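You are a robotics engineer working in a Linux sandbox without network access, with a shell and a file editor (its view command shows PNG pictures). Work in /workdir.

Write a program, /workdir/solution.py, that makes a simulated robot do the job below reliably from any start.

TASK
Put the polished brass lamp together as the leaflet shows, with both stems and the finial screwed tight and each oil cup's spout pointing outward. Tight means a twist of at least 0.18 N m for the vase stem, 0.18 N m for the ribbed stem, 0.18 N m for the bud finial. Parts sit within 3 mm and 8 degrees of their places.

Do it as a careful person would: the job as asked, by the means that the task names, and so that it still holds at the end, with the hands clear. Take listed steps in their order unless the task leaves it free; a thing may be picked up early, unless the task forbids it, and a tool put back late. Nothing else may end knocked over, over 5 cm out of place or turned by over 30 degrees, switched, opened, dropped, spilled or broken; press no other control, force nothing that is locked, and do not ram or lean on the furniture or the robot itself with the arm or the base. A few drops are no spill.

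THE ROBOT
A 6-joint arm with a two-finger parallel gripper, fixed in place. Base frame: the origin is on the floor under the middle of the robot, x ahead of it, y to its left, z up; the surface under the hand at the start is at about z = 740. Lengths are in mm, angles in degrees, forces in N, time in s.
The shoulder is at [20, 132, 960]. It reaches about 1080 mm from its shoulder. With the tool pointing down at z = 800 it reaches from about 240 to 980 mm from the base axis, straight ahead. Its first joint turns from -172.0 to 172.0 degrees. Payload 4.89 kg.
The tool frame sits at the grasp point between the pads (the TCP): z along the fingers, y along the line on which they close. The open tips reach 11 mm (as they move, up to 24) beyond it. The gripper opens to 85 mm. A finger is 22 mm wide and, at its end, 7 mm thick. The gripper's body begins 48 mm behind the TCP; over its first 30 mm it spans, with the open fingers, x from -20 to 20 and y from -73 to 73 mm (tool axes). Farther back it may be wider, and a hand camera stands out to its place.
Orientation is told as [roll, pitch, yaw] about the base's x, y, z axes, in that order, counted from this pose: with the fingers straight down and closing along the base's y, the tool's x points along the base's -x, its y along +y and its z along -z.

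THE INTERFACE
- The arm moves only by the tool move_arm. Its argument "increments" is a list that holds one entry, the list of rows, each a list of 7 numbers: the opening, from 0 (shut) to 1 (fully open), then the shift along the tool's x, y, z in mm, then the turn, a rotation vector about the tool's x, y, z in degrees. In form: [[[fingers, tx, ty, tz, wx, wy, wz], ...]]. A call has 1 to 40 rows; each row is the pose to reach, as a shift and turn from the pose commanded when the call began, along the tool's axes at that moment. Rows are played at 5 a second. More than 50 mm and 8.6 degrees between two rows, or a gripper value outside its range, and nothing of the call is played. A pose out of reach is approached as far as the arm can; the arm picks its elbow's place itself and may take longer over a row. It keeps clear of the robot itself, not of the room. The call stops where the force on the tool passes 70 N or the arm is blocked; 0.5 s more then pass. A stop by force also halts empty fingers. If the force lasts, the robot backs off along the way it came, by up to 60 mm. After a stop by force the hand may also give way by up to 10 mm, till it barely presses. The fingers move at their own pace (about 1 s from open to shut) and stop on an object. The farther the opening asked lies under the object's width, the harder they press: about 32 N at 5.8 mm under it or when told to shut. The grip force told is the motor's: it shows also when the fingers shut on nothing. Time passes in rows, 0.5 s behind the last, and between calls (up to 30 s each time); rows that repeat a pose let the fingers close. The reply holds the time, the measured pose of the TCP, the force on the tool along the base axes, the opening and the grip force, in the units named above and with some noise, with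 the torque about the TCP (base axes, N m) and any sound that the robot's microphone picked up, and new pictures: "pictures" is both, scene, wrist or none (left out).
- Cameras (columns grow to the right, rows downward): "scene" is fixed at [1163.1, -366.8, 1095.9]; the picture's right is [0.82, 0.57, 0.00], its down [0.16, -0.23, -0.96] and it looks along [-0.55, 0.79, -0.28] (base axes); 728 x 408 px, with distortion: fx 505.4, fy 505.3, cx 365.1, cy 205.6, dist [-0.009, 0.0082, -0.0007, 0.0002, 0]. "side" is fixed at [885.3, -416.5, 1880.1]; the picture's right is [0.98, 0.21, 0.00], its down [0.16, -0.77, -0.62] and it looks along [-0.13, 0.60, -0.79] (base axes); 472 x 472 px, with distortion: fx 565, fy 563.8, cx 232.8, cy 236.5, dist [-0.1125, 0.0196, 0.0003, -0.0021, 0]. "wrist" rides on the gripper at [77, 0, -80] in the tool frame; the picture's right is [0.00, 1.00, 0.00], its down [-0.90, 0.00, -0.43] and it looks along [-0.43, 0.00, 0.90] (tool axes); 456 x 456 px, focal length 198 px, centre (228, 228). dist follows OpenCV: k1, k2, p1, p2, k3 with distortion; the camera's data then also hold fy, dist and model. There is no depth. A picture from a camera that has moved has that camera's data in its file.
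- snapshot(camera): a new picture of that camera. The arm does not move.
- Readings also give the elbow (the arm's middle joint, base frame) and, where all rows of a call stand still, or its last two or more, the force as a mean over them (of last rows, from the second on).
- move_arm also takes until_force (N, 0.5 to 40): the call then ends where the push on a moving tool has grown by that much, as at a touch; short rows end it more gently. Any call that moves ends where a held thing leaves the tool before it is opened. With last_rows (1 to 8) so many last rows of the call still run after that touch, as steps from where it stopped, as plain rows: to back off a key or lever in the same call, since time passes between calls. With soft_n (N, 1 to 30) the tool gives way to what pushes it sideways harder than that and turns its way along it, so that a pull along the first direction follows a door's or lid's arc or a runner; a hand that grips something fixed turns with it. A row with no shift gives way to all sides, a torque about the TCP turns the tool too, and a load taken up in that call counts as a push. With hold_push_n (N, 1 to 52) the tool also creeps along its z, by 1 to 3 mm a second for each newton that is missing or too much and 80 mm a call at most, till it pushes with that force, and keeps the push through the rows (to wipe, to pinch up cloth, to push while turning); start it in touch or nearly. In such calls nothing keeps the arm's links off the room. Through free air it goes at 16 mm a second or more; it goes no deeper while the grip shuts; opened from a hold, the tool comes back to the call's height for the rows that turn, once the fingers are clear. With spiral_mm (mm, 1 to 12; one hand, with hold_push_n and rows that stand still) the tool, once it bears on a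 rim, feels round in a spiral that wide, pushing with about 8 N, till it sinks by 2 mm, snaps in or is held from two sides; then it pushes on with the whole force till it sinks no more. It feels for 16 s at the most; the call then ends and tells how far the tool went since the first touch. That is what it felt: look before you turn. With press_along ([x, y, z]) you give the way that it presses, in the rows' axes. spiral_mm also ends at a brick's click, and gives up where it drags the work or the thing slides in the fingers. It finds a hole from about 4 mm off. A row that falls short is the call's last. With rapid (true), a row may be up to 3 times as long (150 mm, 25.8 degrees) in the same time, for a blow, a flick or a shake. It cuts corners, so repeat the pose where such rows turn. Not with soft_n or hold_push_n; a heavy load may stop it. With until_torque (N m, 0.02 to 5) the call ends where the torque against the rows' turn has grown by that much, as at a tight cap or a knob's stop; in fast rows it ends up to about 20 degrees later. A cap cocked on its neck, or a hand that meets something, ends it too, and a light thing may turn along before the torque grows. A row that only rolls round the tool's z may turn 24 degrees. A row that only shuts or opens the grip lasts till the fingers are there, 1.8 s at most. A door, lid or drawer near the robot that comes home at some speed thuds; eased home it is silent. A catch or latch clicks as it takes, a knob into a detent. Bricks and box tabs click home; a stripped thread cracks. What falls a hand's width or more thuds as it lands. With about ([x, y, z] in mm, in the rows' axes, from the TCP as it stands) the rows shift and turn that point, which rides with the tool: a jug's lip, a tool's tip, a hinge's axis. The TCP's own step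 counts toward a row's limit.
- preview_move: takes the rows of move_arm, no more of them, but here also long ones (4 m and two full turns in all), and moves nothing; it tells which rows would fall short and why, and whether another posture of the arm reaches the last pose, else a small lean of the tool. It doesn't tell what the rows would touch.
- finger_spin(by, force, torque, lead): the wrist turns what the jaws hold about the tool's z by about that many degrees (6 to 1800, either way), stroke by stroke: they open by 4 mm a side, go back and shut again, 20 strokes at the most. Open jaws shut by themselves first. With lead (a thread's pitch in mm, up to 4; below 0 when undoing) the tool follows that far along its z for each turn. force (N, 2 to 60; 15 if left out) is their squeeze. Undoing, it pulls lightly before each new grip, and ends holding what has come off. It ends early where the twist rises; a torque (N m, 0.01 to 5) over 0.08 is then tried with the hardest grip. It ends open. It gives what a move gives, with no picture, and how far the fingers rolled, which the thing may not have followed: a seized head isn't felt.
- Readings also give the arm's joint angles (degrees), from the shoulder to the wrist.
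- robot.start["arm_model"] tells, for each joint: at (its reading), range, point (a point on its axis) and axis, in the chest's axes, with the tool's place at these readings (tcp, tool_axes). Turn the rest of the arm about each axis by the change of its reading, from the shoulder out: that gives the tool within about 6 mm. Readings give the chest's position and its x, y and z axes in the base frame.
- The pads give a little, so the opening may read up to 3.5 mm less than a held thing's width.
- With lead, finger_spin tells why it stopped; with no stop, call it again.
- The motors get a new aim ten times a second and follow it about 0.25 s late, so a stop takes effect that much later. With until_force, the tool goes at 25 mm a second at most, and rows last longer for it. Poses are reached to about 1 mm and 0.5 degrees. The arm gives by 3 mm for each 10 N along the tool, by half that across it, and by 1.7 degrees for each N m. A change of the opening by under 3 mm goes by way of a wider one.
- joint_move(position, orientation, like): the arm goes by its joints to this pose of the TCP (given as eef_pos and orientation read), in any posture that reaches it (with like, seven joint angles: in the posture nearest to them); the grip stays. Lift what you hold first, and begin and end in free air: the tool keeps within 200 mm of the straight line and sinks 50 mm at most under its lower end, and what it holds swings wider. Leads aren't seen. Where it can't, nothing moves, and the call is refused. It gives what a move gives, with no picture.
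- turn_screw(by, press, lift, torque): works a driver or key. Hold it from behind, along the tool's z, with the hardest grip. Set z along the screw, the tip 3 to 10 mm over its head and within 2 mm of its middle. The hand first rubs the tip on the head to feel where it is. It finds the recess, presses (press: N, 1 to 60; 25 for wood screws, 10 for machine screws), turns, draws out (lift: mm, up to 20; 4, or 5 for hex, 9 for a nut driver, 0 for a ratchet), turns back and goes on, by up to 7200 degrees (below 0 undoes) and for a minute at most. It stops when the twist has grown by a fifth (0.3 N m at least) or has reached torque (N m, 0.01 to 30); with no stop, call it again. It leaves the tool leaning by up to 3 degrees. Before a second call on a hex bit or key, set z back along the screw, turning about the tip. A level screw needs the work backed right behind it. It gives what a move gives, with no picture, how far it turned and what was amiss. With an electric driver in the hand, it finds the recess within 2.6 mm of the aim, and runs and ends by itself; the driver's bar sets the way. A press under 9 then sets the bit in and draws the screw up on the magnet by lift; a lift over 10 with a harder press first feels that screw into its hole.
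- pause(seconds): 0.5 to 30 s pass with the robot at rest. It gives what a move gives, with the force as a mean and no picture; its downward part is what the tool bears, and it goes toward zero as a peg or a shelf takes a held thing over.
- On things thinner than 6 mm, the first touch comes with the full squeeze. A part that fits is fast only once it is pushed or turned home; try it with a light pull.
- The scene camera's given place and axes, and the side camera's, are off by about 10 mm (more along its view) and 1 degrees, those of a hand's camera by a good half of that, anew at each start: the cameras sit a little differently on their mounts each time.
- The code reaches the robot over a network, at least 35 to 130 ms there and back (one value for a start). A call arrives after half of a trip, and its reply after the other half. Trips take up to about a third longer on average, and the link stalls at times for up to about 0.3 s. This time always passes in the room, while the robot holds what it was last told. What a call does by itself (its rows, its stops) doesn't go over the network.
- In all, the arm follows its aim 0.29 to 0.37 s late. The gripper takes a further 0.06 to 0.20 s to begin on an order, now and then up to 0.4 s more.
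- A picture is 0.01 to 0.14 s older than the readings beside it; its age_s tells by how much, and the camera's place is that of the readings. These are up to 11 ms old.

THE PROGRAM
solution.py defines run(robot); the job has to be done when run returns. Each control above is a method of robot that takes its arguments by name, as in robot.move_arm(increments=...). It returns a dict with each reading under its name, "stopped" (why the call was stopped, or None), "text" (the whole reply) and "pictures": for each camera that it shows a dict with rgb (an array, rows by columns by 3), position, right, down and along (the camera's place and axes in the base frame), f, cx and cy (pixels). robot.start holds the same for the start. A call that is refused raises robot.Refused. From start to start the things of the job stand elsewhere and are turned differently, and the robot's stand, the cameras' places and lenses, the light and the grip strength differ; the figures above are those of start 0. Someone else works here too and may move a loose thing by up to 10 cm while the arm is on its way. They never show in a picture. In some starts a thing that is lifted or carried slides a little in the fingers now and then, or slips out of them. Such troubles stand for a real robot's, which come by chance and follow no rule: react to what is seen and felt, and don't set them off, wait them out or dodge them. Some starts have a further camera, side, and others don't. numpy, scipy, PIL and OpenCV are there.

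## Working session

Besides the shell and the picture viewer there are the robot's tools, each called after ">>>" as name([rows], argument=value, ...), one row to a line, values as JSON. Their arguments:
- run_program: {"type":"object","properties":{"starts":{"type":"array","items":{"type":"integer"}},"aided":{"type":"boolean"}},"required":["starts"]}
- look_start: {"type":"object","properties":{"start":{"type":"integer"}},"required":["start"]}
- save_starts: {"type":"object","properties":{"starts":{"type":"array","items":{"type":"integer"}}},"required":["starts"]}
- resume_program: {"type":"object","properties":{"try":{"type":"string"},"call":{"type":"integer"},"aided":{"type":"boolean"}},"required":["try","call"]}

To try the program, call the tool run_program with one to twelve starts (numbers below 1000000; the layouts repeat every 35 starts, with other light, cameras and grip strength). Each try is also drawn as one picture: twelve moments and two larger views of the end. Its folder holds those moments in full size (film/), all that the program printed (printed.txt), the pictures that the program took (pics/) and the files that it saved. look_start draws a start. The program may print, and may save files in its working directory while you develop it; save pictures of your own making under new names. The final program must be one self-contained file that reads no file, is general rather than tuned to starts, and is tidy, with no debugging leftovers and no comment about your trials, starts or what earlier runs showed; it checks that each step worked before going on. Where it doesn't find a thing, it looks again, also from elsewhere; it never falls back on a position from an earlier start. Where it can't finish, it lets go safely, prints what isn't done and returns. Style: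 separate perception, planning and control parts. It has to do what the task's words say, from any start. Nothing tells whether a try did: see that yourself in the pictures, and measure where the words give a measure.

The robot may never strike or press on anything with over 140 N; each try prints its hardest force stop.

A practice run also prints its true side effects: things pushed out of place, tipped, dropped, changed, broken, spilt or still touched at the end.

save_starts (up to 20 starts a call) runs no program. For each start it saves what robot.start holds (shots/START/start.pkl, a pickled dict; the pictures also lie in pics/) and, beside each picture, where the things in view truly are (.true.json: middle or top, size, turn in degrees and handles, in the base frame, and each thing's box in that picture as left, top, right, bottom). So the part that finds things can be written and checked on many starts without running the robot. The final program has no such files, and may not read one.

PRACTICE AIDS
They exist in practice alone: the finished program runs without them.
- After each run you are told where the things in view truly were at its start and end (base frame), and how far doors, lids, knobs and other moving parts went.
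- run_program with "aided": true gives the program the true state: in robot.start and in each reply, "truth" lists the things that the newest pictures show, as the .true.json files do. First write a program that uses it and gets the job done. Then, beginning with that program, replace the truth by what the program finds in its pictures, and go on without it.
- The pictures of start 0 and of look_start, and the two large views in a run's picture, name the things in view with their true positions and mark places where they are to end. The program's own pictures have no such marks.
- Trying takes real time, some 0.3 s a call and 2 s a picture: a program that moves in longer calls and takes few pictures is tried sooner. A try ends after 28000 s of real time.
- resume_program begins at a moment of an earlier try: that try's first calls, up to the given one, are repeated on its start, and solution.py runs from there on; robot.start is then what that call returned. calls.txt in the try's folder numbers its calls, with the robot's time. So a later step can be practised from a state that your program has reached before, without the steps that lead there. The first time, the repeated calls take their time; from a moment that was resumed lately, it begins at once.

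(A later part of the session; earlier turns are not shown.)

```bash
cd /workdir && cat src/20_planning*
```

```text
# ======================================================================================
# Planning
# ======================================================================================

SHOULDER = np.array([60.0, 0.0, 960.0])
UPPER_ARM, FOREARM, SIDE_STEP, WRIST, TOOL = 425.0, 392.0, 134.0, 100.0, 242.0
ROLL_LIMIT = 168.0
LEAST_BEND = 14.0       # of the elbow, to keep off the stretched arm
LAMP_SPANS = 445.0, 830.0   # how near to and far from the first joint the lamp can be built
JAW_ROOM = 13.0         # how much wider than a part the fingers open
HOVER = 14.0            # the gap kept over what is approached
LEANS = -33.0, 65.0     # how far the hand can lean each way, close over the table


# ---- the arm ----

def arm_axes(place, axis):
    """The wrist point from the shoulder, the arm plane's normal, and the fifth joint's axis."""
    wrist = place - TOOL * axis - SHOULDER
    span = np.maximum(np.linalg.norm(wrist[..., :2], axis=-1), SIDE_STEP)
    normal = heading(bearing(wrist) - np.degrees(np.arcsin(SIDE_STEP / span)) + 90)
    return wrist, normal, unit(np.cross(axis, normal))


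def tool_pose(place, axis, roll):
    """The pose with the fingers along axis and the last joint at roll."""
    inward = -arm_axes(place, axis)[2]
    roll = np.radians(roll)[..., None]
    x = inward * np.cos(roll) + np.cross(axis, inward) * np.sin(roll)
    return Pose(place, np.stack([x, np.cross(axis, x), np.broadcast_to(axis, x.shape)], -1))


def overhead(angle, span, roll):
    """The hand high over the table, at this bearing and distance from the shoulder."""
    return tool_pose(SHOULDER + heading(angle) * span + UP * 150, -UP, np.array(roll))


def roll_of(pose):
    x, axis = pose.R[..., 0], pose.R[..., 2]
    inward = -arm_axes(pose.p, axis)[2]
    return np.degrees(np.arctan2((x * np.cross(axis, inward)).sum(-1), (x * inward).sum(-1)))


class Posture(NamedTuple):
    balls: np.ndarray   # centres of balls that enclose the arm's links
    bend: np.ndarray    # of the elbow
    ahead: np.ndarray   # how far the elbow is ahead of the shoulder


def posture(pose):
    wrist, normal, outward = arm_axes(pose.p, pose.R[..., 2])
    knee = wrist - WRIST * outward
    end = knee - SIDE_STEP * normal
    span = np.linalg.norm(end, axis=-1, keepdims=True)
    cosine = (span ** 2 - UPPER_ARM ** 2 - FOREARM ** 2) / (2 * UPPER_ARM * FOREARM)
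    along = np.minimum((span ** 2 + UPPER_ARM ** 2 - FOREARM ** 2) / (2 * span), UPPER_ARM)
    elbow = (end * along + np.cross(end, normal) * np.sqrt(UPPER_ARM ** 2 - along ** 2)) / span
    balls = [wrist, (wrist + knee) / 2, knee, (knee + end) / 2]
    balls += [end + (elbow - end) * share for share in np.linspace(0, 1, 8)]
    bend = np.degrees(np.arccos(np.clip(cosine[..., 0], -1, 1)))
    return Posture(np.stack(balls, -2) + SHOULDER, bend, (elbow * np.cross(normal, UP)).sum(-1))


def reachable(pose, slack=0.0):
    """Whether the arm gets there without stretching, folding up, or leaning back on its stand."""
    _, bend, ahead = posture(pose)
    stand = np.interp(bearing(pose.p - SHOULDER), (45, 60, 95, 120), (-150, -95, -95, -35))
    return ((bend > LEAST_BEND - slack) & (bend < 150 + slack) & (ahead > stand - 2 * slack)
            & (np.abs(roll_of(pose)) < ROLL_LIMIT + slack))


def hand_balls(opening):
    """Balls (x, y, z, radius) in the tool frame: those of the fingertips, and the others."""
    gap, tip = opening / 2, tip_reach(opening)
    pads = [(x, side * (gap + 4), tip - back, 4.5)
            for side in (-1, 1) for x in (-7.5, 0, 7.5) for back in (4, 12, 20)]
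    body = [(x, side * (gap + out), tip - back, radius) for side in (-1, 1) for x in (-5, 5)
            for out, back, radius in ((7, 30, 9), (14, 46, 14))]
    body += [(0, y, -68, 23) for y in (-54, -27, 0, 27, 54)]
    body += [(0, y, -100, 36) for y in (-28, 28)] + [(0, 0, z, 45) for z in (-140, -190)]
    body += [(84, 0, -94, 25), (50, 0, -115, 22)]                       # the camera
    body += [(-43, y, z, 16) for y in (-9, 9) for z in (-91, -109)]     # the box across from it
    return np.array(pads, float), np.array(body, float)


def tip_height(pose, opening):
    """The height of the fingers' lowest corner over the table."""
    return (pose.p[..., 2] + pose.R[..., 2, 2] * tip_reach(opening) - 11 * np.abs(pose.R[..., 2, 0])
            - TABLE)


# ---- obstacles and routes ----

class Room:
    """The obstacles for one move: parts as upright cylinders, the leaflet and the table.

    unknown is the height up to which the table may bear parts that have not been found yet.
    misses are the poses of the hand in grasps that have failed.
    """

    def __init__(self, parts, leaflet, unknown=0.0, misses=()):
        floor = [(0, 0, 1e4, -1e4, TABLE + unknown if unknown else 0)]
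        bodies = [part.kind.cylinders(part.pose) for part in parts]
        self.cylinders = np.concatenate([floor, *bodies])
        self.leaflet, self.misses = leaflet, misses

    def gaps(self, middle, radius, bottom, top):
        """How far beside, and how far over or under, each obstacle these cylinders are."""
        beside = flat_distance(middle[..., None, :], self.cylinders) - self.cylinders[:, 2]
        return beside - radius[..., None], np.maximum(bottom[..., None] - self.cylinders[:, 4],
                                                      self.cylinders[:, 3] - top[..., None])

    def distance(self, points):
        beside, above = self.gaps(points, np.zeros(1), points[..., 2], points[..., 2])
        gap = (np.hypot(np.maximum(beside, 0), np.maximum(above, 0))
               + np.minimum(np.maximum(beside, above), 0)).min(-1)
        return gap if self.leaflet is None else np.minimum(gap, self.leaflet.distance(points))

    def clearance(self, pose, opening, load=None):
        """The least gap between the room and the robot with its load, for each pose."""
        pads, body = hand_balls(opening)
        links = posture(pose).balls
        centres = np.concatenate([pose.apply(body[:, :3]), links], -2)
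        radii = np.r_[body[:, 3], np.full(links.shape[-2], 54.0)]
        gaps = [np.minimum(self.distance(centres), centres[..., 2] - TABLE + 6) - radii,
                self.distance(pose.apply(pads[:, :3])) - pads[:, 3]]
        if load is not None:
            cylinders = load.kind.cylinders(pose.then(load.pose))
            x, y, radius, bottom, top = np.moveaxis(cylinders, -1, 0)
            middle = np.stack([x, y, top], -1)
            gaps += [np.maximum(*self.gaps(middle, radius, bottom, top)).min(-1),
                     self.leaflet.distance(middle) - 0.87 * radius, bottom - TABLE + 4]
        return np.concatenate(gaps, -1).min(-1)

    def overhang(self, pose, load):
        """Whether the load is over one of the parts, or nearly so."""
        middle = pose.then(load.pose).p
        beside = flat_distance(middle[..., None, :], self.cylinders[1:]) - self.cylinders[1:, 2]
        return (beside < load.kind.radius + 25).any(-1)

    def failures(self, poses):
        """How often a grasp within 25 mm and 20 degrees of each of these has failed."""
        alike = 1 + 2 * np.cos(np.radians(20))
        return sum((flat_distance(poses.p, miss.p) < 25) & ((poses.R * miss.R).sum((1, 2)) > alike)
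                   for miss in self.misses)


def blended(start, goal, places, shares):
    """Poses at these places, with the lean and the last joint's roll part of the way to goal's."""
    first, last = roll_of(start), roll_of(goal)
    return tool_pose(places, unit(start.R[:, 2] + (goal.R[:, 2] - start.R[:, 2]) * shares[:, None]),
                     first + (last - first) * shares)


def between(start, goal, step, turn_step):
    """Poses on the straight way to goal; the last joint turns the way that stays in its range."""
    first, last = roll_of(start), roll_of(goal)
    turn = Rotation.from_matrix(goal.R @ start.R.T).as_rotvec(degrees=True)
    lean = np.degrees(np.linalg.norm(goal.R[:, 2] - start.R[:, 2]))
    swing = abs(wrap(bearing(goal.p - SHOULDER) - bearing(start.p - SHOULDER)))
    count = int(max(np.linalg.norm(goal.p - start.p) / step, np.linalg.norm(turn) / turn_step,
                    np.hypot(abs(last - first) + 1.2 * swing, lean) / turn_step)) + 1
    share = np.arange(1, count + 1)[:, None] / count
    direct = Pose(start.p + (goal.p - start.p) * share, rotation(turn * share) @ start.R)
    rolls = np.r_[first, roll_of(direct)]
    if np.abs(np.diff(rolls)).max() < 30 and np.abs(rolls).max() < ROLL_LIMIT + 4:
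        return direct
    return blended(start, goal, direct.p, share[:, 0])


class Route:
    """The search for a free way from start to goal, on a lattice of poses round them.

    A load is carried low, and round other things rather than over them.
    """
    SPACING = 40.0

    def __init__(self, room, start, goal, opening, load=None):
        self.room, self.start, self.goal, self.opening, self.load = room, start, goal, opening, load
        self.ends = room.clearance(stacked([start, goal]), opening, load)
        self.lowest, self.highest = sorted([start.p[2], goal.p[2]])

    def free(self, poses, margin, slack):
        """Whether the poses keep the margin; near the two ends, their own gaps will do."""
        needed = np.minimum(self.ends[0] + 0.15 * flat_distance(poses.p, self.start.p),
                            self.ends[1] + 0.15 * flat_distance(poses.p, self.goal.p)) - 1.0
        free = reachable(poses, slack)
        free[free] = (self.room.clearance(poses.at(free), self.opening, self.load)
                      >= np.minimum(needed, margin)[free])
        return free

    def toll(self, poses):
        """The cost of each millimetre of the way at these poses."""
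        if self.load is None:
            return np.ones(len(poses.p))
        return 1 + (poses.p[:, 2] - self.lowest) / 50 + 2.0 * self.room.overhang(poses, self.load)

    def passable(self, start, goal, margin, budget=np.inf):
        leg = between(start, goal, 8.0, 4.0)
        return (self.toll(leg).mean() * np.linalg.norm(goal.p - start.p) <= budget
                and self.free(leg, margin, 7.0).all())

    def lattice(self):
        """The lattice's poses and indices, and the numbers of start and goal among them."""
        span = (self.goal.p - self.start.p) * [1, 1, 0] + 1e-6
        count = int(np.linalg.norm(span) / self.SPACING) + 1
        along = unit(span) * self.SPACING
        levels = np.r_[self.lowest + np.array([20, 45, 80, 125, 180, 250]),
                       self.highest + np.array([35, 80, 150])]
        ends = np.array([self.start.p[2], self.goal.p[2] + 1e-6])
        levels = np.sort(np.r_[ends, levels[np.abs(levels[:, None] - ends).min(1) > 10]])
        i, j, k = combinations(np.arange(-5, count + 6), np.arange(-6, 7), np.arange(len(levels)))
        share = np.clip(i / count, 0, 1)
        places = (self.start.p + span * share[:, None] + along * (i - share * count)[:, None]
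                  + np.cross(UP, along) * j[:, None])
        places[:, 2] = levels[k]
        first, last = (np.argmax((i == step) & (j == 0) & (levels[k] == level))
                       for step, level in zip((0, count), ends))
        return blended(self.start, self.goal, places, share), np.c_[i, j, k], first, last

    def search(self, margin):
        """Waypoints that keep this margin, or None."""
        poses, indices, first, last = self.lattice()
        free = self.free(poses, margin, 4.0)
        free[[first, last]] = True
        a, b = cKDTree(indices).query_pairs(1.8, output_type="ndarray").T
        a, b = a[free[a] & free[b]], b[free[a] & free[b]]
        toll = self.toll(poses)
        costs = (np.linalg.norm(poses.p[a] - poses.p[b], axis=1) + 1) * (toll[a] + toll[b]) / 2
        for _ in range(150):
            graph = sparse.csr_matrix((costs, (a, b)), shape=(len(free),) * 2)
            to_goal, following = dijkstra(graph, False, last, return_predecessors=True)
            if to_goal[first] > 1e8:
                return None
            path = [first]
            while path[-1] != last:
                path.append(following[path[-1]])
            blocked = [step for step in zip(path, path[1:])
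                       if not self.passable(*map(poses.at, step), margin)]
            if not blocked:
                return self.straightened([poses.at(node) for node in path], to_goal[path], margin)
            for step in blocked:
                costs[(a == min(step)) & (b == max(step))] = 1e9
        return None

    def straightened(self, path, to_goal, margin):
        """The path with every short cut taken that is free and costs hardly more."""
        way, here = [], 0
        while here < len(path) - 1:
            budgets = 1.05 * (to_goal[here] - to_goal)
            here = next((there for there in range(len(path) - 1, here + 1, -1)
                         if self.passable(path[here], path[there], margin, budgets[there])),
                        here + 1)
            way.append(path[here])
        return way

    def waypoints(self):
        if self.load is None and self.passable(self.start, self.goal, 14.0):
            return [self.goal]
        way = self.search(12.0) or self.search(5.0)
        if way is None:
            raise Setback("no free way for the hand")
        return way


def plan_withdrawal(room, hand, opening, load):
    """The nearest pose, up or back along the fingers, at which the hand is clear; or None."""
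    best = None
    for direction in (UP, -hand.R[:, 2]):
        poses = stacked([hand.shifted(direction * length) for length in range(0, 201, 4)])
        poses = poses.at(slice(max(np.cumprod(reachable(poses, 7.0)).sum(), 1)))
        gaps = room.clearance(poses, opening, load)
        tips = room.distance(poses.p + hand.R[:, 2] * tip_reach(opening))
        end = np.argmax(np.minimum(np.minimum(gaps, tips), 12))
        narrowing = max(min(gaps[0], 5) - gaps[:end + 1].min() - 4, 0)
        score = 0.1 * min(gaps[end], tips[end], 12) - narrowing
        if best is None or score > best[0] + 0.01:
            best = score, poses.at(end) if end else None
    return best[1]


def plan_view(room, hand, lens, target, radius, distance, slant=0.0, roll=None, side=None):
    """A pose from which the hand camera sees the disc about target, unhidden by the fingers.

    lens is a view taken with the hand open. distance and slant (from the vertical) are wishes,
    as are the last joint's roll and the bearing, seen from the target, of the camera's side.
    """
    outward = bearing(target - SHOULDER)
    mounted = lens.hand.inverse().then(lens.camera)
    wanted_roll = roll_of(hand) if roll is None else roll
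    wanted_side = outward + 180 if side is None else side
    stretch, lean, around, tilt, rolls = combinations(
        (1, 1.25, 1.55, 1.9), slant + np.array([0, 10, 22, 36]),
        wanted_side + np.arange(0, 360, 45), (0, 22, 45),
        np.r_[np.clip(wanted_roll, -160, 160), np.arange(-160, 161, 40)])
    cost = (45 * (stretch - 1) + 1.2 * (lean - slant) + 0.25 * tilt
            + (0.04 if roll is None else 0.4) * np.abs(rolls - wanted_roll)
            + (0.01 if side is None else 0.3) * np.abs(wrap(around - wanted_side)))
    eye = target + (distance * stretch)[:, None] * inclined(around, lean)
    axis = inclined(outward, 180 - tilt)
    poses = tool_pose(eye, axis, rolls)
    poses = tool_pose(eye - poses.R @ mounted.p, axis, rolls)
    cameras = poses.then(mounted)
    rim = target + heading(np.arange(0, 360, 30)) * (radius + 6)
    local = (rim - cameras.p[:, None]) @ cameras.R
    pixels = local[..., :2] / np.maximum(local[..., 2:], 1) * lens.focal + lens.centre
    usable = (lens.lookup(~lens.blind, pixels, 8).all(1) & reachable(poses)
              & (tip_height(poses, OPEN) > 25))
    order = np.flatnonzero(usable)[np.argsort(cost[usable], kind="stable")]
    for batch in np.array_split(order, len(order) // 100 + 1):
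        for opening in (OPEN, 30.0):
            batch = batch[room.clearance(poses.at(batch), opening) > 12] if len(batch) else batch
        if len(batch):
            return poses.at(batch[0])
    raise Setback("no free pose to look from")


# ---- grasps ----

class Grasp(NamedTuple):
    pose: Pose
    approach: np.ndarray    # from the grasp to where the fingers are clear of the part
    width: float
    setting: np.ndarray     # the hand's axes to set the part down, but for any turn about z
    gap: float = 0.0


def leaning(tilt, direction):
    """The hand's axes with the tool's x toward direction, and the fingers leaning that way."""
    axis, x = inclined(direction, 180 - tilt), inclined(direction, 90 - tilt)
    return np.stack([x, np.cross(axis, x), axis], -1)


def grasp_pose(part, tilt, direction):
    """The hand on an upright part, with its waist in the middle of the pads' width.

    The pads' lowest corner is at the kind's tip height.
    """
    kind, axes = part.kind, leaning(tilt, direction)
    sine, cosine = np.sin(np.radians(tilt)), np.cos(np.radians(tilt))
    tip = min(kind.tip, kind.waist - 9) if tilt and kind.waist > 10 else kind.tip
    rise = kind.waist - tip
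    behind = -rise * sine / cosine
    ahead = min(rise * cosine / max(sine, 1e-6), 22 / cosine + behind)
    corner = part.pose.p + UP * tip - heading(direction) * (behind + ahead) / 2
    return Pose(corner + 11 * axes[..., 0] - axes[..., 2] * tip_reach(kind.width), axes)


def from_above(part):
    """The shift of the hand from a grasp to over the part."""
    top = part.pose.apply(part.kind.points)[:, 2].max()
    return UP * (top - part.middle()[2] + part.kind.waist - part.kind.tip + HOVER)


def plain_grasp(part, direction):
    pose = grasp_pose(part, 0, direction)
    return Grasp(pose, from_above(part), part.kind.width, pose.R)


def rate_grasps(room, poses, approach, width):
    """The gap that each grasp keeps on its way in; negative where it can't be made."""
    gap = np.minimum.reduce([room.clearance(poses.shifted(approach * share), width + JAW_ROOM)
                             for share in (0, 0.33, 0.67, 1)])
    return np.where(reachable(poses) & reachable(poses.shifted(approach).raised(25), 3), gap, -1.0)


def best_grasp(room, part, poses, widths, settings, costs, sideways=True):
    """The best of these grasps, coming from above or else along the fingers; or None."""
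    widths = np.broadcast_to(widths, costs.shape)
    approaches = [np.broadcast_to(from_above(part), poses.p.shape),
                  -poses.R[..., 2] * (part.kind.radius + 2 * HOVER + 10)][:1 + sideways]
    gaps = np.array([rate_grasps(room, poses, approach, widths.max()) for approach in approaches])
    scores = np.minimum(gaps, 14) - costs + 0.1 * np.minimum(posture(poses).bend, 30)
    scores -= 15 * room.failures(poses)
    scores[1:] -= 3
    way, k = np.unravel_index(np.argmax(np.where(gaps > 3.5, scores, -1e3)), gaps.shape)
    if gaps[way, k] <= 3.5:
        return None
    return Grasp(poses.at(k), approaches[way][k], widths[k], settings[k], gaps[way, k])


def plan_upright_grasp(room, part, hand, places=()):
    """A grasp from straight above, if possible one that lets the part get to a place; or None."""
    if part.tipped:
        return None
    if part.kind is CUP:
        turns = np.arange(-24.0, 24.1, 4.0)
        poses = grasp_pose(part, 0, part.pose.yaw + turns)
        seated = [reachable(place.then(part.pose.inverse()).then(poses), -2) for place in places]
        costs = 0.3 * np.abs(turns) - 50 * np.any(seated, axis=0)
    else:
        poses = grasp_pose(part, 0, np.arange(0.0, 360.0, 10.0))
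        costs = 0.01 * np.abs(roll_of(poses) - roll_of(hand)) + 0.02 * np.abs(roll_of(poses))
    return best_grasp(room, part, poses, part.kind.width, poses.R, costs, sideways=False)


def plan_leaning_grasp(room, part):
    """A grasp good enough to set an upright part down elsewhere; or None."""
    directions = np.arange(0.0, 360.0, 4.0)
    tilts = [tilt for tilt in (0, 20, 28, 34, 39, 44, 49, 54, 62, 70)
             if part.kind.height < 50 or not 0 < tilt < 34]
    poses = Pose(*map(np.concatenate, zip(*(grasp_pose(part, tilt, directions) for tilt in tilts))))
    tilts, directions = combinations(tilts, directions)
    costs = 0.12 * tilts
    if part.kind is CUP:
        costs += 0.5 * np.maximum(np.abs(wrap(directions - part.pose.yaw, 180)) - 35, 0)
    return best_grasp(room, part, poses, part.kind.width, poses.R, costs)


def pinching(point, axes, depth, aside, width):
    """The hand with the point that deep between its pads, and that far off their middle."""
    reach = depth - tip_reach(np.minimum(width, OPEN))
    return Pose(point + axes[..., 0] * aside[..., None] + axes[..., 2] * reach[..., None], axes)


def awkwardness(tilt):
    return 0.15 * np.maximum(np.abs(tilt - 18) - 35, 0)


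def plan_righting_grasp(room, part, must_right=False):
    """A grasp across a part that lies on its side; or None.

    The hand then swings about the line on which the fingers close, until the part is upright.
    Where there is no room for that, the part is only taken elsewhere.
    """
    kind = part.kind
    side, skew, tilt, depth, aside = combinations(
        (0, 180), (0, -25, 25, -50, 50), np.arange(-40, 76, 5), (5, 9), (-4, 0, 4))
    direction = bearing(part.pose.R[:, 2]) + side + skew
    axes = leaning(tilt, direction)
    across = (part.pose.apply(kind.points[::3]) - part.middle()) @ axes[..., 1].T
    widths = np.where((kind is CUP) | (skew != 0), np.ptp(across, axis=0), kind.width)
    centre = (across.max(0) + across.min(0)) / 2 * (skew == 0)
    poses = pinching(part.middle() + axes[..., 1] * centre[:, None], axes, depth, aside, widths)
    swung = tilt + np.where(side, -1, 1) * min(part.pose.tilt, max(kind.rests))
    final = np.clip(swung, *LEANS)
    standing = pinching(UP * (TABLE + kind.waist), leaning(final, direction), depth, aside, widths)
    fall = np.maximum(1.5 - tip_height(standing, widths), 0)
    rights = (skew == 0) & (np.abs(final - swung) < 15) & (fall < (7 if kind.height < 20 else 1))
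    outcome = np.where(rights, fall + awkwardness(final) + np.abs(final - swung),
                       40 + 0.3 * np.abs(skew))
    costs = outcome + awkwardness(tilt) + 0.4 * np.abs(aside) + 0.5 * (9 - depth)
    usable = ((tip_height(poses, widths) > 1.5) & (widths < OPEN - JAW_ROOM) & reachable(poses)
              & (rights | (not must_right)))
    settings = leaning(np.where(rights, final, tilt), direction)
    for group in (usable & (skew == 0), usable & (skew != 0)):
        grasp = group.any() and best_grasp(room, part, poses.at(group), widths[group],
                                           settings[group], costs[group])
        if grasp:
            return grasp
    return None


def plan_turning_grasp(room, part, must_right=False):
    """A grasp on the foot of a cup that lies on its rim, to swing it onto its side; or None."""
    turn, tilt = combinations(np.arange(0.0, 360.0, 10.0), np.arange(-25, 56, 5))
    direction = part.pose.yaw + turn
    poses = pinching(part.pose.p - UP * 2, leaning(tilt, direction), np.array(6.5), np.array(0.0),
                     CUP_FOOT)
    poses = poses.raised(np.maximum(CUP.height - 13 - tip_height(poses, CUP_FOOT), 0)[:, None])
    final = np.clip(np.where(tilt < 17, tilt + 95, tilt - 95), *LEANS)
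    turns = np.abs(final - tilt) >= 80
    costs = np.where(turns, 0.03 * np.abs(wrap(turn + 180 * (tilt > 17))), 40) + 0.1 * np.abs(tilt)
    group = turns | (not must_right)
    settings = leaning(np.where(turns, final, tilt), direction)
    return best_grasp(room, part, poses.at(group), CUP_FOOT, settings[group], costs[group])


def plan_any_grasp(room, part, must_right=False):
    if not part.tipped:
        return plan_leaning_grasp(room, part)
    if part.pose.tilt > 150:
        return plan_turning_grasp(room, part, must_right)
    return plan_righting_grasp(room, part, must_right)


# ---- places ----

def lamp_before(kind, site):
    """Stand-ins for the lamp as it will be when a part of this kind is fetched."""
    stage = ORDER.index(kind) + (4 if kind is CUP else 0)
    parts = [Part(other, Pose.upright(site, 0, other.seat))
             for other in ORDER[:stage] if other is not CUP]
    if CUP in ORDER[:stage]:
        parts += [Part(CUP, Pose.upright(site + heading(angle) * PEG_CIRCLE, 0, CUP.seat))
                  for angle in np.arange(0.0, 360.0, 30.0)]
    return parts


def lamp_site(foot):
    """Where the lamp is built: where its foot stands, unless some of it would be out of reach."""
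    offset = (foot.pose.p - SHOULDER) * [1, 1, 0]
    span = np.linalg.norm(offset)
    excess = span - np.clip(span, *LAMP_SPANS)
    return foot.pose.p - unit(offset) * excess if abs(excess) > 5 else foot.pose.p


def is_handy(part, others, site, leaflet, hand):
    """Whether the part can be taken from straight above when its turn comes."""
    later = [other for other in others if ORDER.index(other.kind) >= ORDER.index(part.kind)]
    room = Room(later + lamp_before(part.kind, site), leaflet)
    return (flat_distance(part.pose.p, site) > FOOT.radius + part.kind.radius + 12
            and plan_upright_grasp(room, part, hand) is not None)


def free_spots(table, room, part, loose, site):
    """Spots of the table with room for the part, the near and roomy ones first."""
    size = max(part.kind.radius, 0.6 * part.kind.height)
    spots = table.cells[::5, ::5].reshape(-1, 3)
    span = flat_distance(spots, SHOULDER)
    spots = spots[(span > 400) & (span < 850) & (table.edge_distance(spots) > size + 70)
                  & (table.leaflet.distance(spots) > size + 60)
                  & (flat_distance(spots, site) > size + 170)]
    gaps = np.minimum.reduce([room.distance(spots + UP * 8) - size]
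                             + [flat_distance(spots, other.middle()) - 120
                                for other in loose if other.tipped])
    costs = flat_distance(spots, part.pose.p) + 4 * np.maximum(55 - gaps, 0) + 1e4 * (gaps < 25)
    return spots[np.argsort(costs)[:300]]


def plan_parking(table, load, grasp, hand, loose, lamp):
    """The pose of the hand that sets its load down at the nearest free spot, a handy one if any.

    A cup that is held from above is also turned so that the last joint has room both ways.
    """
    kind, held, site = load.kind, hand.then(load.pose), lamp_site(lamp[0])
    room = Room(loose + lamp, table.leaflet)
    unwind = roll_of(hand) if kind is CUP and held.tilt < 5 and hand.tilt > 175 else 0.0
    needed, makeshift = np.clip(grasp.gap - 1, 2.5, 8), None
    for spot in free_spots(table, room, Part(kind, held), loose, site):
        swing = bearing(spot - SHOULDER) - bearing(held.p - SHOULDER)
        turns = swing + unwind + np.array([0, -20, 20, -50, 50, -90, 90, -135, 135, 180])
        parts = [Part.resting(kind, spot, rotation(UP * turn) @ grasp.setting @ load.pose.R)
                 for turn in turns]
        poses = stacked([part.pose.then(load.pose.inverse()) for part in parts])
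        poses = poses.raised(max(1.5 - tip_height(poses.at(0), grasp.width), 0))
        gaps = rate_grasps(room, poses, from_above(parts[0]), grasp.width)
        for k in np.flatnonzero(gaps > needed):
            if (plan_any_grasp(room, parts[k], must_right=True) if parts[k].tipped
                    else is_handy(parts[k], loose, site, table.leaflet, poses.at(k))):
                return poses.at(k)
            makeshift = makeshift or poses.at(k)
    if makeshift is None:
        raise Setback(f"no free spot for the {kind.name}")
    return makeshift


def lamp_places(kind, lamp):
    """The poses in the lamp that a part of this kind may take."""
    site, first = lamp[0].pose.p, 0.0
    ring = next((part.pose for part in lamp if part.kind is RING), None)
    if kind is CUP:
        pegs = [Pose.upright(ring.p + heading(yaw) * PEG_CIRCLE, yaw, CUP.seat)
                for yaw in ring.yaw + np.arange(0.0, 360.0, 72.0)]
        pegs = [peg for peg in pegs if all(flat_distance(peg.p, part.pose.p) > 20 for part in lamp)]
        return sorted(pegs, key=lambda peg: -flat_distance(peg.p, SHOULDER))
    if kind is RING:
        first = bearing(arm_axes(site, -UP)[2]) + 180
    elif kind is BOWL:
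        first = ring.yaw + BOWL_TURN
    return [Pose.upright(site, first + yaw, kind.seat)
            for yaw in np.arange(0.0, 360.0, kind.period or 10.0)]


def plan_seating(room, load, hand, targets):
    """Of the load's target poses, the one that suits the arm best, and the hand's pose there."""
    poses = stacked([target.then(load.pose.inverse()) for target in targets])
    over = poses.raised(load.kind.entry - load.kind.seat + HOVER)
    gap = np.where(reachable(poses) & reachable(over, 3),
                   room.clearance(over, load.kind.width + JAW_ROOM), -1)
    rolling = np.abs(roll_of(poses) - roll_of(hand))
    best = np.argmax(np.minimum(gap, 8) - 0.005 * rolling - 1e3 * (gap < 0))
    if gap[best] < 0:
        raise Setback(f"the place of the {load.kind.name} is out of reach")
    return targets[best], poses.at(best)
```

```bash
cd /workdir && cat src/30_control.py && sed -n 1,330p src/40_job.py
```

```text
# ======================================================================================
# Control
# ======================================================================================

FINGERS_DOWN = np.diag([-1.0, 1.0, -1.0])


class Arm:
    """The robot's controls, in poses of the base frame."""

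    def __init__(self, robot):
        self.robot = robot
        self.reading = robot.start
        self.aperture = min(self.width, OPEN)
        self.holding = 0.0      # the width of what is being carried

    @property
    def pose(self):
        turn = Rotation.from_euler("xyz", self.reading["orientation"], degrees=True).as_matrix()
        return Pose(np.array(self.reading["eef_pos"], float), turn @ FINGERS_DOWN)

    @property
    def width(self):
        return self.reading["width"]

    @property
    def stopped(self):
        return self.reading["stopped"] or ""

    def call(self, control, **arguments):
        try:
            self.reading = getattr(self.robot, control)(**arguments)
        except self.robot.Refused as refusal:
            raise Setback(f"the robot refused a call: {refusal}") from refusal
        slipped = abs(self.width - self.holding) > 3.0 or "left the tool" in self.stopped
        if self.holding and slipped:
            self.holding = 0.0
            raise Setback("the part has slipped in the fingers, or out of them")

    def play(self, rows, **options):
        rows = [[self.aperture / OPEN, *map(float, row)] for row in rows]
        self.call("move_arm", increments=[rows], **options)

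    def follow(self, poses, **options):
        """Plays the poses, one to a row. Returns False if the robot stopped on the way."""
        for first in range(0, len(poses), 40):
            back = self.pose.inverse()
            steps = [back.then(pose) for pose in poses[first:first + 40]]
            self.play([np.r_[step.p, Rotation.from_matrix(step.R).as_rotvec(degrees=True)]
                       for step in steps], **options)
            if self.stopped:
                return False
        return True

    def move(self, *waypoints, step=40.0):
        """Goes through the waypoints, and halts at each so that no corner is cut."""
        poses, start = [], self.pose
        for goal in waypoints:
            leg = between(start, goal, step, 7.0)
            poses += [leg.at(k) for k in range(len(leg.p))] + [goal] * 2
            start = goal
        arrived = self.follow(poses)
        if arrived and 8 < np.linalg.norm(self.pose.p - start.p) < 40:
            arrived = self.follow([start] * 3)
        if not arrived or np.linalg.norm(self.pose.p - start.p) > 8:
            raise Setback(self.stopped or "the arm fell short of its aim")

    def feel(self, goal, force, step):
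        """Goes straight to goal. Returns True if it touched something first."""
        leg = between(self.pose, goal, step, 2.0)
        return not self.follow([leg.at(k) for k in range(len(leg.p))], until_force=force)

    def trim(self, goal, tolerance, tries=6):
        """Repeats a small correction until the hand is close to goal."""
        for _ in range(tries):
            error = self.pose.p - goal.p
            if max(np.hypot(*error[:2]), abs(error[2])) < tolerance:
                return
            self.move(goal)

    def grip(self, aperture):
        """Sets the fingers; 0 squeezes."""
        self.aperture, self.holding = min(aperture, OPEN), 0.0
        self.play(np.zeros((3, 6)))

    def let_go(self):
        self.grip(self.width + JAW_ROOM)

    def press_down(self, depth, **options):
        """Creeps along the fingers, by about that depth, until the load bears."""
        self.play(np.zeros((int(depth / 3) + 7, 6)), hold_push_n=6.0, **options)

    def spin(self, angle, torque):
        """Turns what is between the fingers along its thread.

        Returns the angle rolled, and the twist at which it stopped (0 if it did not stop).
        """
        self.holding = 0.0
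        self.call("finger_spin", by=angle, force=20, torque=torque, lead=PITCH * np.sign(angle))
        self.aperture = self.width
        rolled = abs(self.reading.get("fingers rolled", 0.0))
        if "torque asked for" in self.stopped:
            return rolled, torque
        figure = re.search(r"([\d.]+) N m", self.stopped)
        return rolled, float(figure[1]) if figure else 0.0

    def swivel(self, pivot, angle):
        """Turns the hand slowly about the vertical through pivot."""
        hand = self.pose.shifted(-pivot)
        shares = np.r_[np.linspace(0, 1, int(abs(angle) / 3) + 3)[1:], 1, 1]
        poses = [Pose(pivot, rotation(UP * angle * share)).then(hand) for share in shares]
        if not self.follow(poses):
            raise Setback(self.stopped)

    def picture(self):
        return self.robot.snapshot(camera="wrist")["pictures"]["wrist"]
# ======================================================================================
# The job
# ======================================================================================

FULL_TWIST = 0.5    # aimed at, as the wrist reads it while it turns
LEAST_TWIST = 0.27  # the least such reading that leaves a part tight
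MOST_SLIDE = 13.0   # how far a part can slide in the fingers and still be held
SHUT = 1.5          # fingers that close farther than this hold nothing
AIMED = 3.5         # by how much a cup or the bowl may be turned from its place when put on
STILL_AIMED = 6.5   # the same at the end
MOST_SWIVEL = 45.0  # the hand has no room to turn a cup farther on its peg
MOST_SETBACKS = 14  # in a row, without a part added to the lamp
MOST_STEPS = 250
TROUBLES = (Setback, ValueError, IndexError, cv2.error)


def without(kinds, parts):
    """The kinds that are left when one is struck out for each of the parts."""
    kinds = list(kinds)
    for part in parts:
        kinds.remove(part.kind)
    return kinds


def move_together(parts, pose):
    """Notes that the first of the parts has this pose now, and that the others have gone along."""
    change = pose.then(parts[0].pose.inverse())
    for part in parts:
        part.pose = change.then(part.pose)


class Lookout:
    """Keeps track of where the parts are, and moves the hand among them."""

    def __init__(self, robot):
        self.arm = Arm(robot)
        self.mount = np.zeros(6)
        self.lens = self.look()
        self.table = TableMap()
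        self.loose = []     # parts on the table
        self.lamp = []      # parts in their places, from the foot up
        self.load = None    # the part in the hand, with its pose in the tool frame
        self.misses = []    # the poses of the hand in grasps that have failed
        self.surveyed = False
        self.setbacks = 0

    @property
    def remaining(self):
        return without(ORDER, self.lamp)

    @property
    def missing(self):
        return without(self.remaining, self.loose)

    @property
    def ring(self):
        return next((part for part in self.lamp if part.kind is RING), None)

    def others(self, part=None):
        return [other for other in self.loose + self.lamp if other is not part]

    def room(self, part=None):
        unknown = 0.0 if self.surveyed else RIBBED.height
        return Room(self.others(part), self.table.leaflet, unknown, self.misses)

    def travel(self, goal):
        opening = max(self.arm.width, self.arm.aperture)
        route = Route(self.room(), self.arm.pose, goal, opening, self.load)
        self.arm.move(*route.waypoints(), step=30.0 if self.load else 45.0)

    def withdraw(self):
        """Takes the hand, and its load with it, out of a tight place."""
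        pose = plan_withdrawal(self.room(), self.arm.pose, self.arm.width, self.load)
        if pose is not None:
            self.arm.move(pose, step=14.0)

    def look(self):
        return View(self.arm.picture(), self.arm.pose, self.arm.width, self.mount)

    def look_from(self, pose):
        self.travel(pose)
        if self.arm.aperture < OPEN:
            self.arm.grip(OPEN)
        return self.look()

    def look_at(self, target, radius, distance, **wishes):
        return self.look_from(
            plan_view(self.room(), self.arm.pose, self.lens, target, radius, distance, **wishes))

    def sweep(self):
        """Pictures from high up, as far as the table goes; each setback changes their places."""
        span, roll = (700, 640, 760)[self.setbacks % 3], (90, -90, 45, -45)[self.setbacks % 4]
        views, first = [], bearing(self.arm.pose.p - SHOULDER)
        for angles in (first + np.arange(0, 141, 20), first - np.arange(20, 141, 20)):
            for angle in angles[np.abs(angles) < 150]:
                ahead = self.table.cells[self.table.top()] - SHOULDER
                ahead = ahead[np.abs(wrap(bearing(ahead) - angle)) < 11]
                if views and np.sum(np.hypot(*ahead[:, :2].T) < 1100) < 200:
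                    break
                views.append(self.look_from(overhead(angle, span, roll)))
                self.table.add(views[-1])
        return views

    def calibrate(self, overview):
        """Fits the hand camera's mount to pictures of the foot or the drip plate."""
        discs = [part for view in overview for blob in find_blobs(view, self.table, [])
                 for part in [match_blob(FOOT, blob)]
                 if blob.whole and part is not None and agreement(part, [view]) > 0.7]
        if not discs:
            raise Setback("neither the foot nor the drip plate was seen")
        place = min(discs, key=lambda part: abs(flat_distance(part.pose.p, SHOULDER) - 600)).pose.p
        inward = bearing(SHOULDER - place)
        looks = (120, 225, 20), (60, 320, 0), (0, 225, 20), (0, 215, 0), (-120, 225, 20)
        views = [self.look_at(place, FOOT.radius, far, slant=slant, roll=roll, side=inward - roll)
                 for roll, far, slant in looks]
        self.mount = fit_mount(place, views).mount
        for view in [self.lens, *overview, *views]:
            view.set_mount(self.mount)
        return views

    def follow_lamp(self, view, tolerance):
        """Finds the lamp in the view, in case it has been moved. Returns whether it was seen."""
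        lamp = joined(self.lamp)
        fit = fit_outline(lamp, [view], self.loose)
        if fit.support < 0.7:
            guesses = [centred_on(lamp, blob) for blob in find_blobs(view, self.table, self.loose)
                       if flat_distance(blob.place, lamp.pose.p) < 250]
            fits = [fit_outline(guess, [view], self.loose, reaches=(20, 12, 6, 3, 2, 2))
                    for guess in guesses]
            fit = max([fit, *fits], key=lambda fit: fit.support)
        if fit.support > 0.5 and max(flat_distance(fit.pose.p, lamp.pose.p),
                                     0.75 * abs(wrap(fit.pose.yaw - lamp.pose.yaw))) > tolerance:
            move_together(self.lamp, fit.pose)
        return fit.support > 0.5

    def measure_lamp(self, tolerance=3.5):
        lamp = joined(self.lamp)
        wishes = dict(slant=15, side=100 * self.setbacks) if self.setbacks > 1 else {}
        view = self.look_at(lamp.pose.p + UP * 40, lamp.kind.radius + 6,
                            180 + 0.8 * lamp.kind.height, **wishes)
        if not self.follow_lamp(view, tolerance):
            raise Setback("the lamp was not seen in its place")

    def measure_ring(self):
        """Finds the ring, with the cups on it; it turns along a little when a part is screwed."""
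        parts = [part for part in self.lamp if part.kind in (RING, CUP)]
        others = [other for other in self.others() if other not in parts]
        crown = joined(parts)
        view = self.look_at(crown.pose.p, crown.kind.radius + 10, 215 + 15 * self.setbacks)
        fits = [fit_outline(crown.turned(turn), [view], others, reaches=(14, 8, 5, 3, 2, 2))
                for turn in (0, -18, 18, 36)]
        fit = max(fits, key=lambda fit: fit.support * fit.count)
        if fit.support < 0.5:
            raise Setback("the ring was not seen in its place")
        move_together(parts, fit.pose)

    def turn_error(self, part):
        """How far a cup or the bowl is turned from its place; None if it is not seen there."""
        kind, ring = part.kind, self.ring.pose
        outward = bearing(part.pose.p - (ring.p if kind is CUP else SHOULDER))
        looks = {CUP: ((0, None), (25, outward), (25, outward + 90), (25, outward - 90)),
                 BOWL: ((40, outward + 90), (40, outward - 90), (30, outward + 180))}
        for slant, side in looks[kind]:
            view = self.look_at(part.middle(), kind.radius + 6, 150, slant=slant, side=side)
            view.allow_for(self.table.leaflet)
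            fit = fit_any_turn(part, [view], self.others(part), reaches=(12, 8, 5, 3, 2, 2))
            if fit.support > 0.7 and fit.count > 30 and flat_distance(fit.pose.p, part.pose.p) < 6:
                wanted = bearing(fit.pose.p - ring.p) if kind is CUP else ring.yaw + BOWL_TURN
                return wrap(fit.pose.yaw - wanted, kind.period)
        return None

    def search(self, views, wanted, attempt):
        """Looks closely at all brass in the views that no known part explains."""
        slant, turn = ((25, None), (5, None), (35, 90), (35, 270))[attempt]
        known, guesses = self.others(), []
        hints = [blob.place for view in views for blob in find_blobs(view, self.table, known)
                 if view.scale(blob.place) < 2.8]
        while hints:
            place = min(hints, key=lambda hint: flat_distance(hint, self.arm.pose.p))
            side = turn and turn + bearing(place - SHOULDER)
            views.append(self.look_at(place, 45, 225, slant=slant, side=side))
            guesses += guess_parts(views[-1], self.table, wanted, known,
                                   fallen=bool(self.setbacks or attempt), split=attempt > 0)
            sure = [part for part in guesses if agreement(part, views, known) > 0.72]
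            hints = [hint for hint in hints if flat_distance(hint, place) > 30 and all(
                flat_distance(hint, part.middle()) > part.kind.radius + 18 for part in sure)]
        return choose_parts(guesses, views, wanted, known)

    def survey(self):
        """Finds the lamp and every part that is not yet in it."""
        views = self.sweep()
        if self.table.leaflet is None:
            self.table.finish()
        if not self.mount.any():
            views += self.calibrate(views)
        if self.lamp:
            middle = self.lamp[0].middle()
            self.follow_lamp(min(views, key=lambda view: flat_distance(view.camera.p, middle)), 8.0)
        afresh = self.setbacks % 5 == 4
        self.loose = [part for part in self.loose
                      if not afresh and agreement(part, views, self.others(part)) > 0.65]
        for attempt in range(4):
            if self.missing and self.lamp and attempt == 2:
                views += [self.look_at(self.lamp[0].pose.p, 130, 330, slant=35, side=side)
                          for side in (0, 120, 240)]
            if self.missing:
                self.loose += self.search(views, self.missing, attempt)
        self.surveyed = True
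        if self.lamp:
            self.measure_lamp(tolerance=1.5)
        if self.ring:
            self.measure_ring()

    def locate(self, part):
        """Measures a loose part's pose from close by, and makes sure of the room around it."""
        kind, others = part.kind, self.others(part)
        distance = 105 + 1.1 * kind.radius + 0.3 * kind.height
        for attempt in range(3):
            radius = max(kind.radius, 0.6 * kind.height * part.tipped) + 6
            views = [self.look_at(part.middle(), radius, distance)]
            guesses = [part, *guess_parts(views[0], self.table, [kind], others, split=attempt > 0)]
            found = choose_parts(guesses, views, [kind], others)
            if found and (found[0].tipped or views[0].slant(found[0].middle()) > 18 or attempt):
                middle = found[0].middle()
                side = bearing(views[0].camera.p - middle) + 90
                views.append(self.look_at(middle, kind.radius + 12, distance, slant=35, side=side))
                guesses += guess_parts(views[1], self.table, [kind], others, split=attempt > 0)
                found = choose_parts(guesses, views, [kind], others)
            if not found:
                continue
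            fit = fit_any_turn(found[0], views, others, reaches=(10, 5, 3, 2, 2))
            before, part.pose = part.middle(), fit.pose
            strays = [blob for blob in find_blobs(views[0], self.table, self.others(), 10)
                      if flat_distance(blob.place, part.pose.p) < 150]
            if strays and self.setbacks < 3:
                raise Setback(f"something has been moved near the {kind.name}")
            if flat_distance(before, part.middle()) < 25 and fit.support > 0.6:
                return
        if part in self.loose:
            self.loose.remove(part)
        raise Setback(f"the {kind.name} is not where it was")


class Handler(Lookout):
    """Takes parts up from the table and sets them down."""

    def __init__(self, robot):
        super().__init__(robot)
        self.grasp = None

    def reach_round(self, part, grasp, check=True):
        """Brings the open fingers to both sides of the part."""
        arm, name = self.arm, part.kind.name
        arm.grip(grasp.width + JAW_ROOM)
        self.travel(grasp.pose.shifted(grasp.approach))
        if check:
            fit = fit_outline(part, [self.look()], self.others(part), reaches=(6, 3, 2))
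            if fit.support < 0.4 or part.distance_to(Part(part.kind, fit.pose)) > 3.5:
                raise Setback(f"the {name} is not under the hand")
        if arm.feel(grasp.pose, 4.0, 4.0) and np.linalg.norm(arm.pose.p - grasp.pose.p) > 3:
            self.misses.append(grasp.pose)
            raise Setback(f"the hand met something on its way to the {name}")
        arm.trim(grasp.pose, 0.6)

    def squeeze(self, part, grasp):
        self.arm.grip(0.0)
        leeway = 8.0 if part.tipped else 0.0
        if not -3.5 - leeway < self.arm.width - grasp.width < 2.5 + leeway:
            self.misses.append(grasp.pose)
            raise Setback(f"the fingers did not close properly on the {part.kind.name}")

    def lift(self, part, grasp):
        held = self.arm.pose.inverse().then(part.pose)
        held.p[1] = grasp.pose.inverse().then(part.pose).p[1]   # the closing fingers centre it
        self.load, self.grasp, self.arm.holding = Part(part.kind, held), grasp, self.arm.width
        self.arm.move(self.arm.pose.raised(12), step=6.0)

    def pick(self, part, grasp):
        self.reach_round(part, grasp)
        self.squeeze(part, grasp)
        self.loose.remove(part)
        self.lift(part, grasp)

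    def release(self):
        self.load = None
        self.arm.let_go()

    def set_down(self):
        """Puts the load on a free spot of the table that is well within reach."""
        kind = self.load.kind
        pose = plan_parking(self.table, self.load, self.grasp, self.arm.pose, self.loose, self.lamp)
        self.travel(pose.raised(HOVER + 6))
        self.arm.feel(pose.raised(-2 if tip_height(pose, self.grasp.width) > 3 else 0),
                      2.0 + 0.03 * kind.radius, 1.5)
        part = Part(kind, self.arm.pose.then(self.load.pose))
        axes = part.pose.R if part.tipped else rotation(UP * part.pose.yaw)
        self.loose.append(Part.resting(kind, part.middle(), axes))
        self.release()
        self.withdraw()

    def bring_in(self, part):
        """Moves a part toward where it stands upright and can be taken from straight above."""
        self.locate(part)
        if plan_any_grasp(self.room(part), part) is None:
            part = self.in_the_way(part)
            self.locate(part)
        grasp = plan_any_grasp(self.room(part), part)
        if grasp is None:
            raise Setback(f"the {part.kind.name} cannot be reached")
        self.pick(part, grasp)
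        self.set_down()

    def in_the_way(self, part):
        """The nearest of the neighbours that keep the hand from this part."""
        near = [other for other in self.loose if other is not part and part.distance_to(other) < 220
                and plan_any_grasp(self.room(other), other)]
        near.sort(key=lambda other: part.distance_to(other) - other.kind.radius)
        for count, other in enumerate(near, 1):
            rest = [thing for thing in self.others(part) if thing not in near[:count]]
            if plan_any_grasp(Room(rest, self.table.leaflet), part):
                return other
        raise Setback(f"the {part.kind.name} cannot be reached")

    def most_awkward(self):
        """Of the parts that could not be fetched where they lie, the one with the most room.

        A part that is beyond the arm's reach does not hold up the steps before its own.
        """
        def room_to_grasp(part):
            grasp = plan_any_grasp(self.room(part), part)
```

```bash
cd /workdir && sed -n 330,600p src/40_job.py
```

```text
            grasp = plan_any_grasp(self.room(part), part)
            return grasp.gap if grasp else -1.0

        site = lamp_site(self.lamp[0])
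        awkward = [part for part in self.loose
                   if not is_handy(part, [other for other in self.loose if other is not part], site,
                                   self.table.leaflet, self.arm.pose)
                   and plan_any_grasp(Room([], None), part)]
        return max(awkward, key=room_to_grasp, default=None)

    def slide_foot(self):
        """Slides the foot a little way by its rod, so that all of the lamp will be in reach."""
        foot = self.lamp[0]
        self.locate(foot)
        shift = lamp_site(foot) - foot.pose.p
        if not shift.any():
            return
        grasp = plain_grasp(foot, bearing(shift) + 90)
        self.reach_round(foot, grasp)
        self.squeeze(foot, grasp)
        self.arm.move(Pose(self.arm.pose.p + shift, grasp.pose.R), step=3.0)
        foot.pose = foot.pose.shifted(shift)
        self.arm.grip(30.0)
        self.withdraw()
        self.locate(foot)


class Job(Handler):
    """Builds the lamp."""

    def __init__(self, robot):
        super().__init__(robot)
        self.pending = []   # the steps that are still owed to the part last put on
        self.turned = 0.0   # how far that part has been screwed

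    def insert(self):
        """Lowers the load onto its rod or peg until it bears, and returns its place.

        A part that has slid in the fingers bears early. It counts as put on only if it has sunk
        too deep to be standing on top of the rod; else it is set down and taken anew.
        """
        arm, kind = self.arm, self.load.kind
        place, pose = plan_seating(self.room(), self.load, arm.pose, lamp_places(kind, self.lamp))
        above = kind.entry - kind.seat
        depth, seated = above - kind.thread, pose.p[2] + kind.thread
        allowed = np.clip(depth - 2.0, 0.9, MOST_SLIDE)
        self.travel(pose.raised(above + HOVER))
        if not arm.feel(pose.raised(above + 3), 3.0, 3.0):
            arm.trim(pose.raised(above + 3), 0.5)
        arm.press_down(depth + 3)
        entered = arm.pose.p[2] < seated + depth - 2.0
        if not entered and arm.pose.p[2] < seated + depth + allowed:
            arm.press_down(depth, spiral_mm=4.0)
            entered = "it sank" in arm.stopped
        if entered and arm.pose.p[2] > seated + 2.0:
            arm.press_down(arm.pose.p[2] - seated)
        slide = arm.pose.p[2] - seated
        if entered and -2.5 < slide < allowed:
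            return place
        hanging = arm.pose.then(self.load.pose).raised(-max(slide - depth, 0.0))
        self.load.pose = arm.pose.inverse().then(hanging)
        raise Setback(f"the {kind.name} did not come to its seat")

    def screw(self, part, angle):
        """Turns the part on its thread. Returns the twist at which it stopped, 0 if it did not.

        Where the pads slip, the hand goes down the thread alone; it is then raised again.
        """
        rolled, twist = self.arm.spin(angle, FULL_TWIST)
        if self.arm.width < part.kind.width - 3.5:
            self.note_gone(part)
            raise Setback(f"the {part.kind.name} has come off its rod")
        self.turned += rolled
        sunk = plain_grasp(part, 0.0).pose.p[2] - self.arm.pose.p[2]
        if sunk > 1.5:
            self.arm.move(self.arm.pose.raised(sunk))
        return twist

    def run_down(self, part):
        """Screws the part between the fingers to the end of its thread. Returns the twist there.

        A part that binds early is undone, and one that spins on is pressed onto its thread.
        """
        arm, kind = self.arm, part.kind
        full = 360.0 * kind.thread / PITCH
        for _ in range(8):
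            twist = self.screw(part, 1800)
            if twist and self.turned > 0.75 * full:
                return twist
            if twist:
                arm.spin(-self.turned - 90, FULL_TWIST)
                self.turned = 0.0
            if twist or self.turned > full + 900:
                arm.grip(0.0)
                arm.press_down(kind.thread)
        raise Setback(f"the {kind.name} did not come to the end of its thread")

    def tighten(self, part):
        """Screws the part down. Where the pads slip before the full twist, it gets more strokes."""
        arm, kind = self.arm, part.kind
        standing = Part(kind, part.pose.raised(max(kind.thread - PITCH * self.turned / 360.0, 0)))
        grasp = plain_grasp(standing, arm.pose.yaw)
        if np.linalg.norm(arm.pose.p - grasp.pose.p) > 6:
            grasp = plan_upright_grasp(self.room(part), standing, arm.pose) or grasp
            self.reach_round(standing, grasp, check=False)
        twist = self.run_down(part)
        for _ in range(2):
            if twist < 0.8 * FULL_TWIST:
                twist = max(twist, self.screw(part, 200))
        move_together(self.lamp, Pose.upright(arm.pose.p, self.lamp[0].pose.yaw))
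        arm.grip(kind.width + JAW_ROOM)
        self.withdraw()
        if twist < LEAST_TWIST:
            raise Setback(f"the {kind.name} did not come tight")
        print(f"The {kind.name} is screwed down to {twist:.2f} N m.")

    def aim(self, part, tolerance=AIMED):
        """Turns a cup until its spout points outward, or the bowl until its lips match the arms."""
        for _ in range(4):
            error = self.turn_error(part)
            if error is None:
                self.note_gone(part)
                raise Setback(f"the {part.kind.name} was not seen in its place")
            if abs(error) < tolerance:
                return
            inward = abs(error) > MOST_SWIVEL
            room, standing = self.room(part), part.turned(0 if inward else error)
            grasp = (plan_upright_grasp(room, standing, self.arm.pose)
                     or plan_leaning_grasp(room, standing)
                     or plain_grasp(standing, part.pose.yaw))
            self.reach_round(standing, grasp, check=False)
            self.squeeze(standing, grasp)
            if inward:
                self.note_gone(part)
                self.lift(part.turned(180), grasp)
                raise Setback(f"the {part.kind.name} faces the wrong way and is taken off again")
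            self.arm.swivel(part.pose.p, -error)
            self.arm.let_go()
            self.withdraw()
        raise Setback(f"the {part.kind.name} could not be turned the right way")

    def note_seated(self, part):
        """Counts the part to the lamp, and lists the work and the checks that it still needs."""
        self.lamp.append(part)
        self.turned = 0.0
        steps = [partial(self.tighten, part)] if part.kind.thread else []
        steps.append(partial(self.aim, part) if part.kind in (CUP, BOWL) else self.measure_lamp)
        if part.kind in (RING, RIBBED, FINIAL):
            steps.append(self.measure_ring)
        if part.kind is FINIAL:
            steps += [partial(self.aim, cup, STILL_AIMED) for cup in self.lamp if cup.kind is CUP]
        self.pending[:0] = steps

    def note_gone(self, part):
        """Strikes the part that is being worked on from the lamp, with the steps owed to it."""
        self.lamp.remove(part)
        self.pending = [] if part.kind.thread else self.pending[1:]

    def add_to_lamp(self, kind):
        """Fetches a part of this kind and puts it on; of the cups, one that faces the robot."""
        part = min((part for part in self.loose if part.kind is kind),
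                   key=lambda part: abs(wrap(part.pose.yaw - bearing(SHOULDER - part.pose.p))))
        self.locate(part)
        if kind is FOOT:
            self.loose.remove(part)
            self.lamp.append(part)
            return
        places = lamp_places(kind, self.lamp)
        grasp = plan_upright_grasp(self.room(part), part, self.arm.pose, places)
        if grasp is None:
            self.bring_in(part)
            return
        self.pick(part, grasp)
        self.note_seated(Part(kind, self.insert()))
        self.load = None
        if not kind.thread:
            self.arm.let_go()
            self.withdraw()

    def feel_for(self, kind):
        """Tries by touch whether a part that slipped has fallen onto its rod or peg."""
        for place in lamp_places(kind, self.lamp)[:5 if kind is CUP else 1]:
            part = Part(kind, place.raised(kind.thread))
            grasp = plan_upright_grasp(self.room(), part, self.arm.pose)
            if grasp is None:
                continue
            self.reach_round(part, grasp, check=False)
            self.arm.grip(0.0)
            found = abs(self.arm.width - kind.width) < 3.5
            self.arm.grip(kind.width + JAW_ROOM)
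            self.withdraw()
            if found:
                self.note_seated(Part(kind, place))
                return
        raise Setback(f"the {kind.name} was not found")

    def next_step(self):
        if not self.surveyed:
            self.survey()
        elif self.lamp and self.missing and self.missing == self.remaining[:1]:
            self.feel_for(self.missing[0])
        elif self.missing:
            raise Setback("not found: " + ", ".join(kind.name for kind in self.missing))
        elif self.pending:
            self.pending[0]()
            self.pending.pop(0)
            if not self.pending:
                self.setbacks = 0
        elif self.lamp and (part := self.most_awkward()):
            self.bring_in(part)
        elif len(self.lamp) == 1 and (lamp_site(self.lamp[0]) != self.lamp[0].pose.p).any():
            self.slide_foot()
        else:
            self.add_to_lamp(self.remaining[0])

    def recover(self):
        """Frees the hand after a setback; the table is then looked over again."""
        arm = self.arm
        if arm.aperture == 0.0:
            arm.grip(0.0)
            if arm.width < SHUT:
                self.load = None
            elif self.load is None:
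                arm.let_go()
            else:
                arm.holding = arm.width
                self.withdraw()
                self.set_down()
        self.withdraw()         # from among the parts that are known,
        self.surveyed = False
        self.withdraw()         # and on to above any that are not

    def assemble(self):
        step = self.next_step
        for _ in range(MOST_STEPS):
            if not (self.remaining or self.pending) or self.setbacks >= MOST_SETBACKS:
                break
            try:
                step()
                step = self.next_step
            except TROUBLES as trouble:
                print(f"Looking again: {trouble}")
                self.setbacks += 1
                step = self.recover

    def leave(self):
        """Lets go of what is still held, where it cannot fall, and takes the hand clear."""
        arm = self.arm
        arm.holding = 0.0
        if self.load and arm.width >= SHUT:
            arm.feel(arm.pose.raised(2 - tip_height(arm.pose, arm.width)), 4.0, 4.0)
        self.release()
        self.withdraw()
        if self.lamp:
            side = bearing(self.lamp[0].pose.p - SHOULDER)
            self.travel(overhead(side - np.copysign(35, side), 560, 0))


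def run(robot):
    job = Job(robot)
    job.assemble()
    try:
        job.leave()
    except TROUBLES as trouble:
        print(f"The hand could not be taken clear: {trouble}")
    if job.remaining:
        print("Not put on: " + ", ".join(kind.name for kind in job.remaining))
    if job.pending:
        print(f"Not tightened or not checked: {job.lamp[-1].kind.name}")
    if not (job.remaining or job.pending):
        print("The lamp is together.")
```

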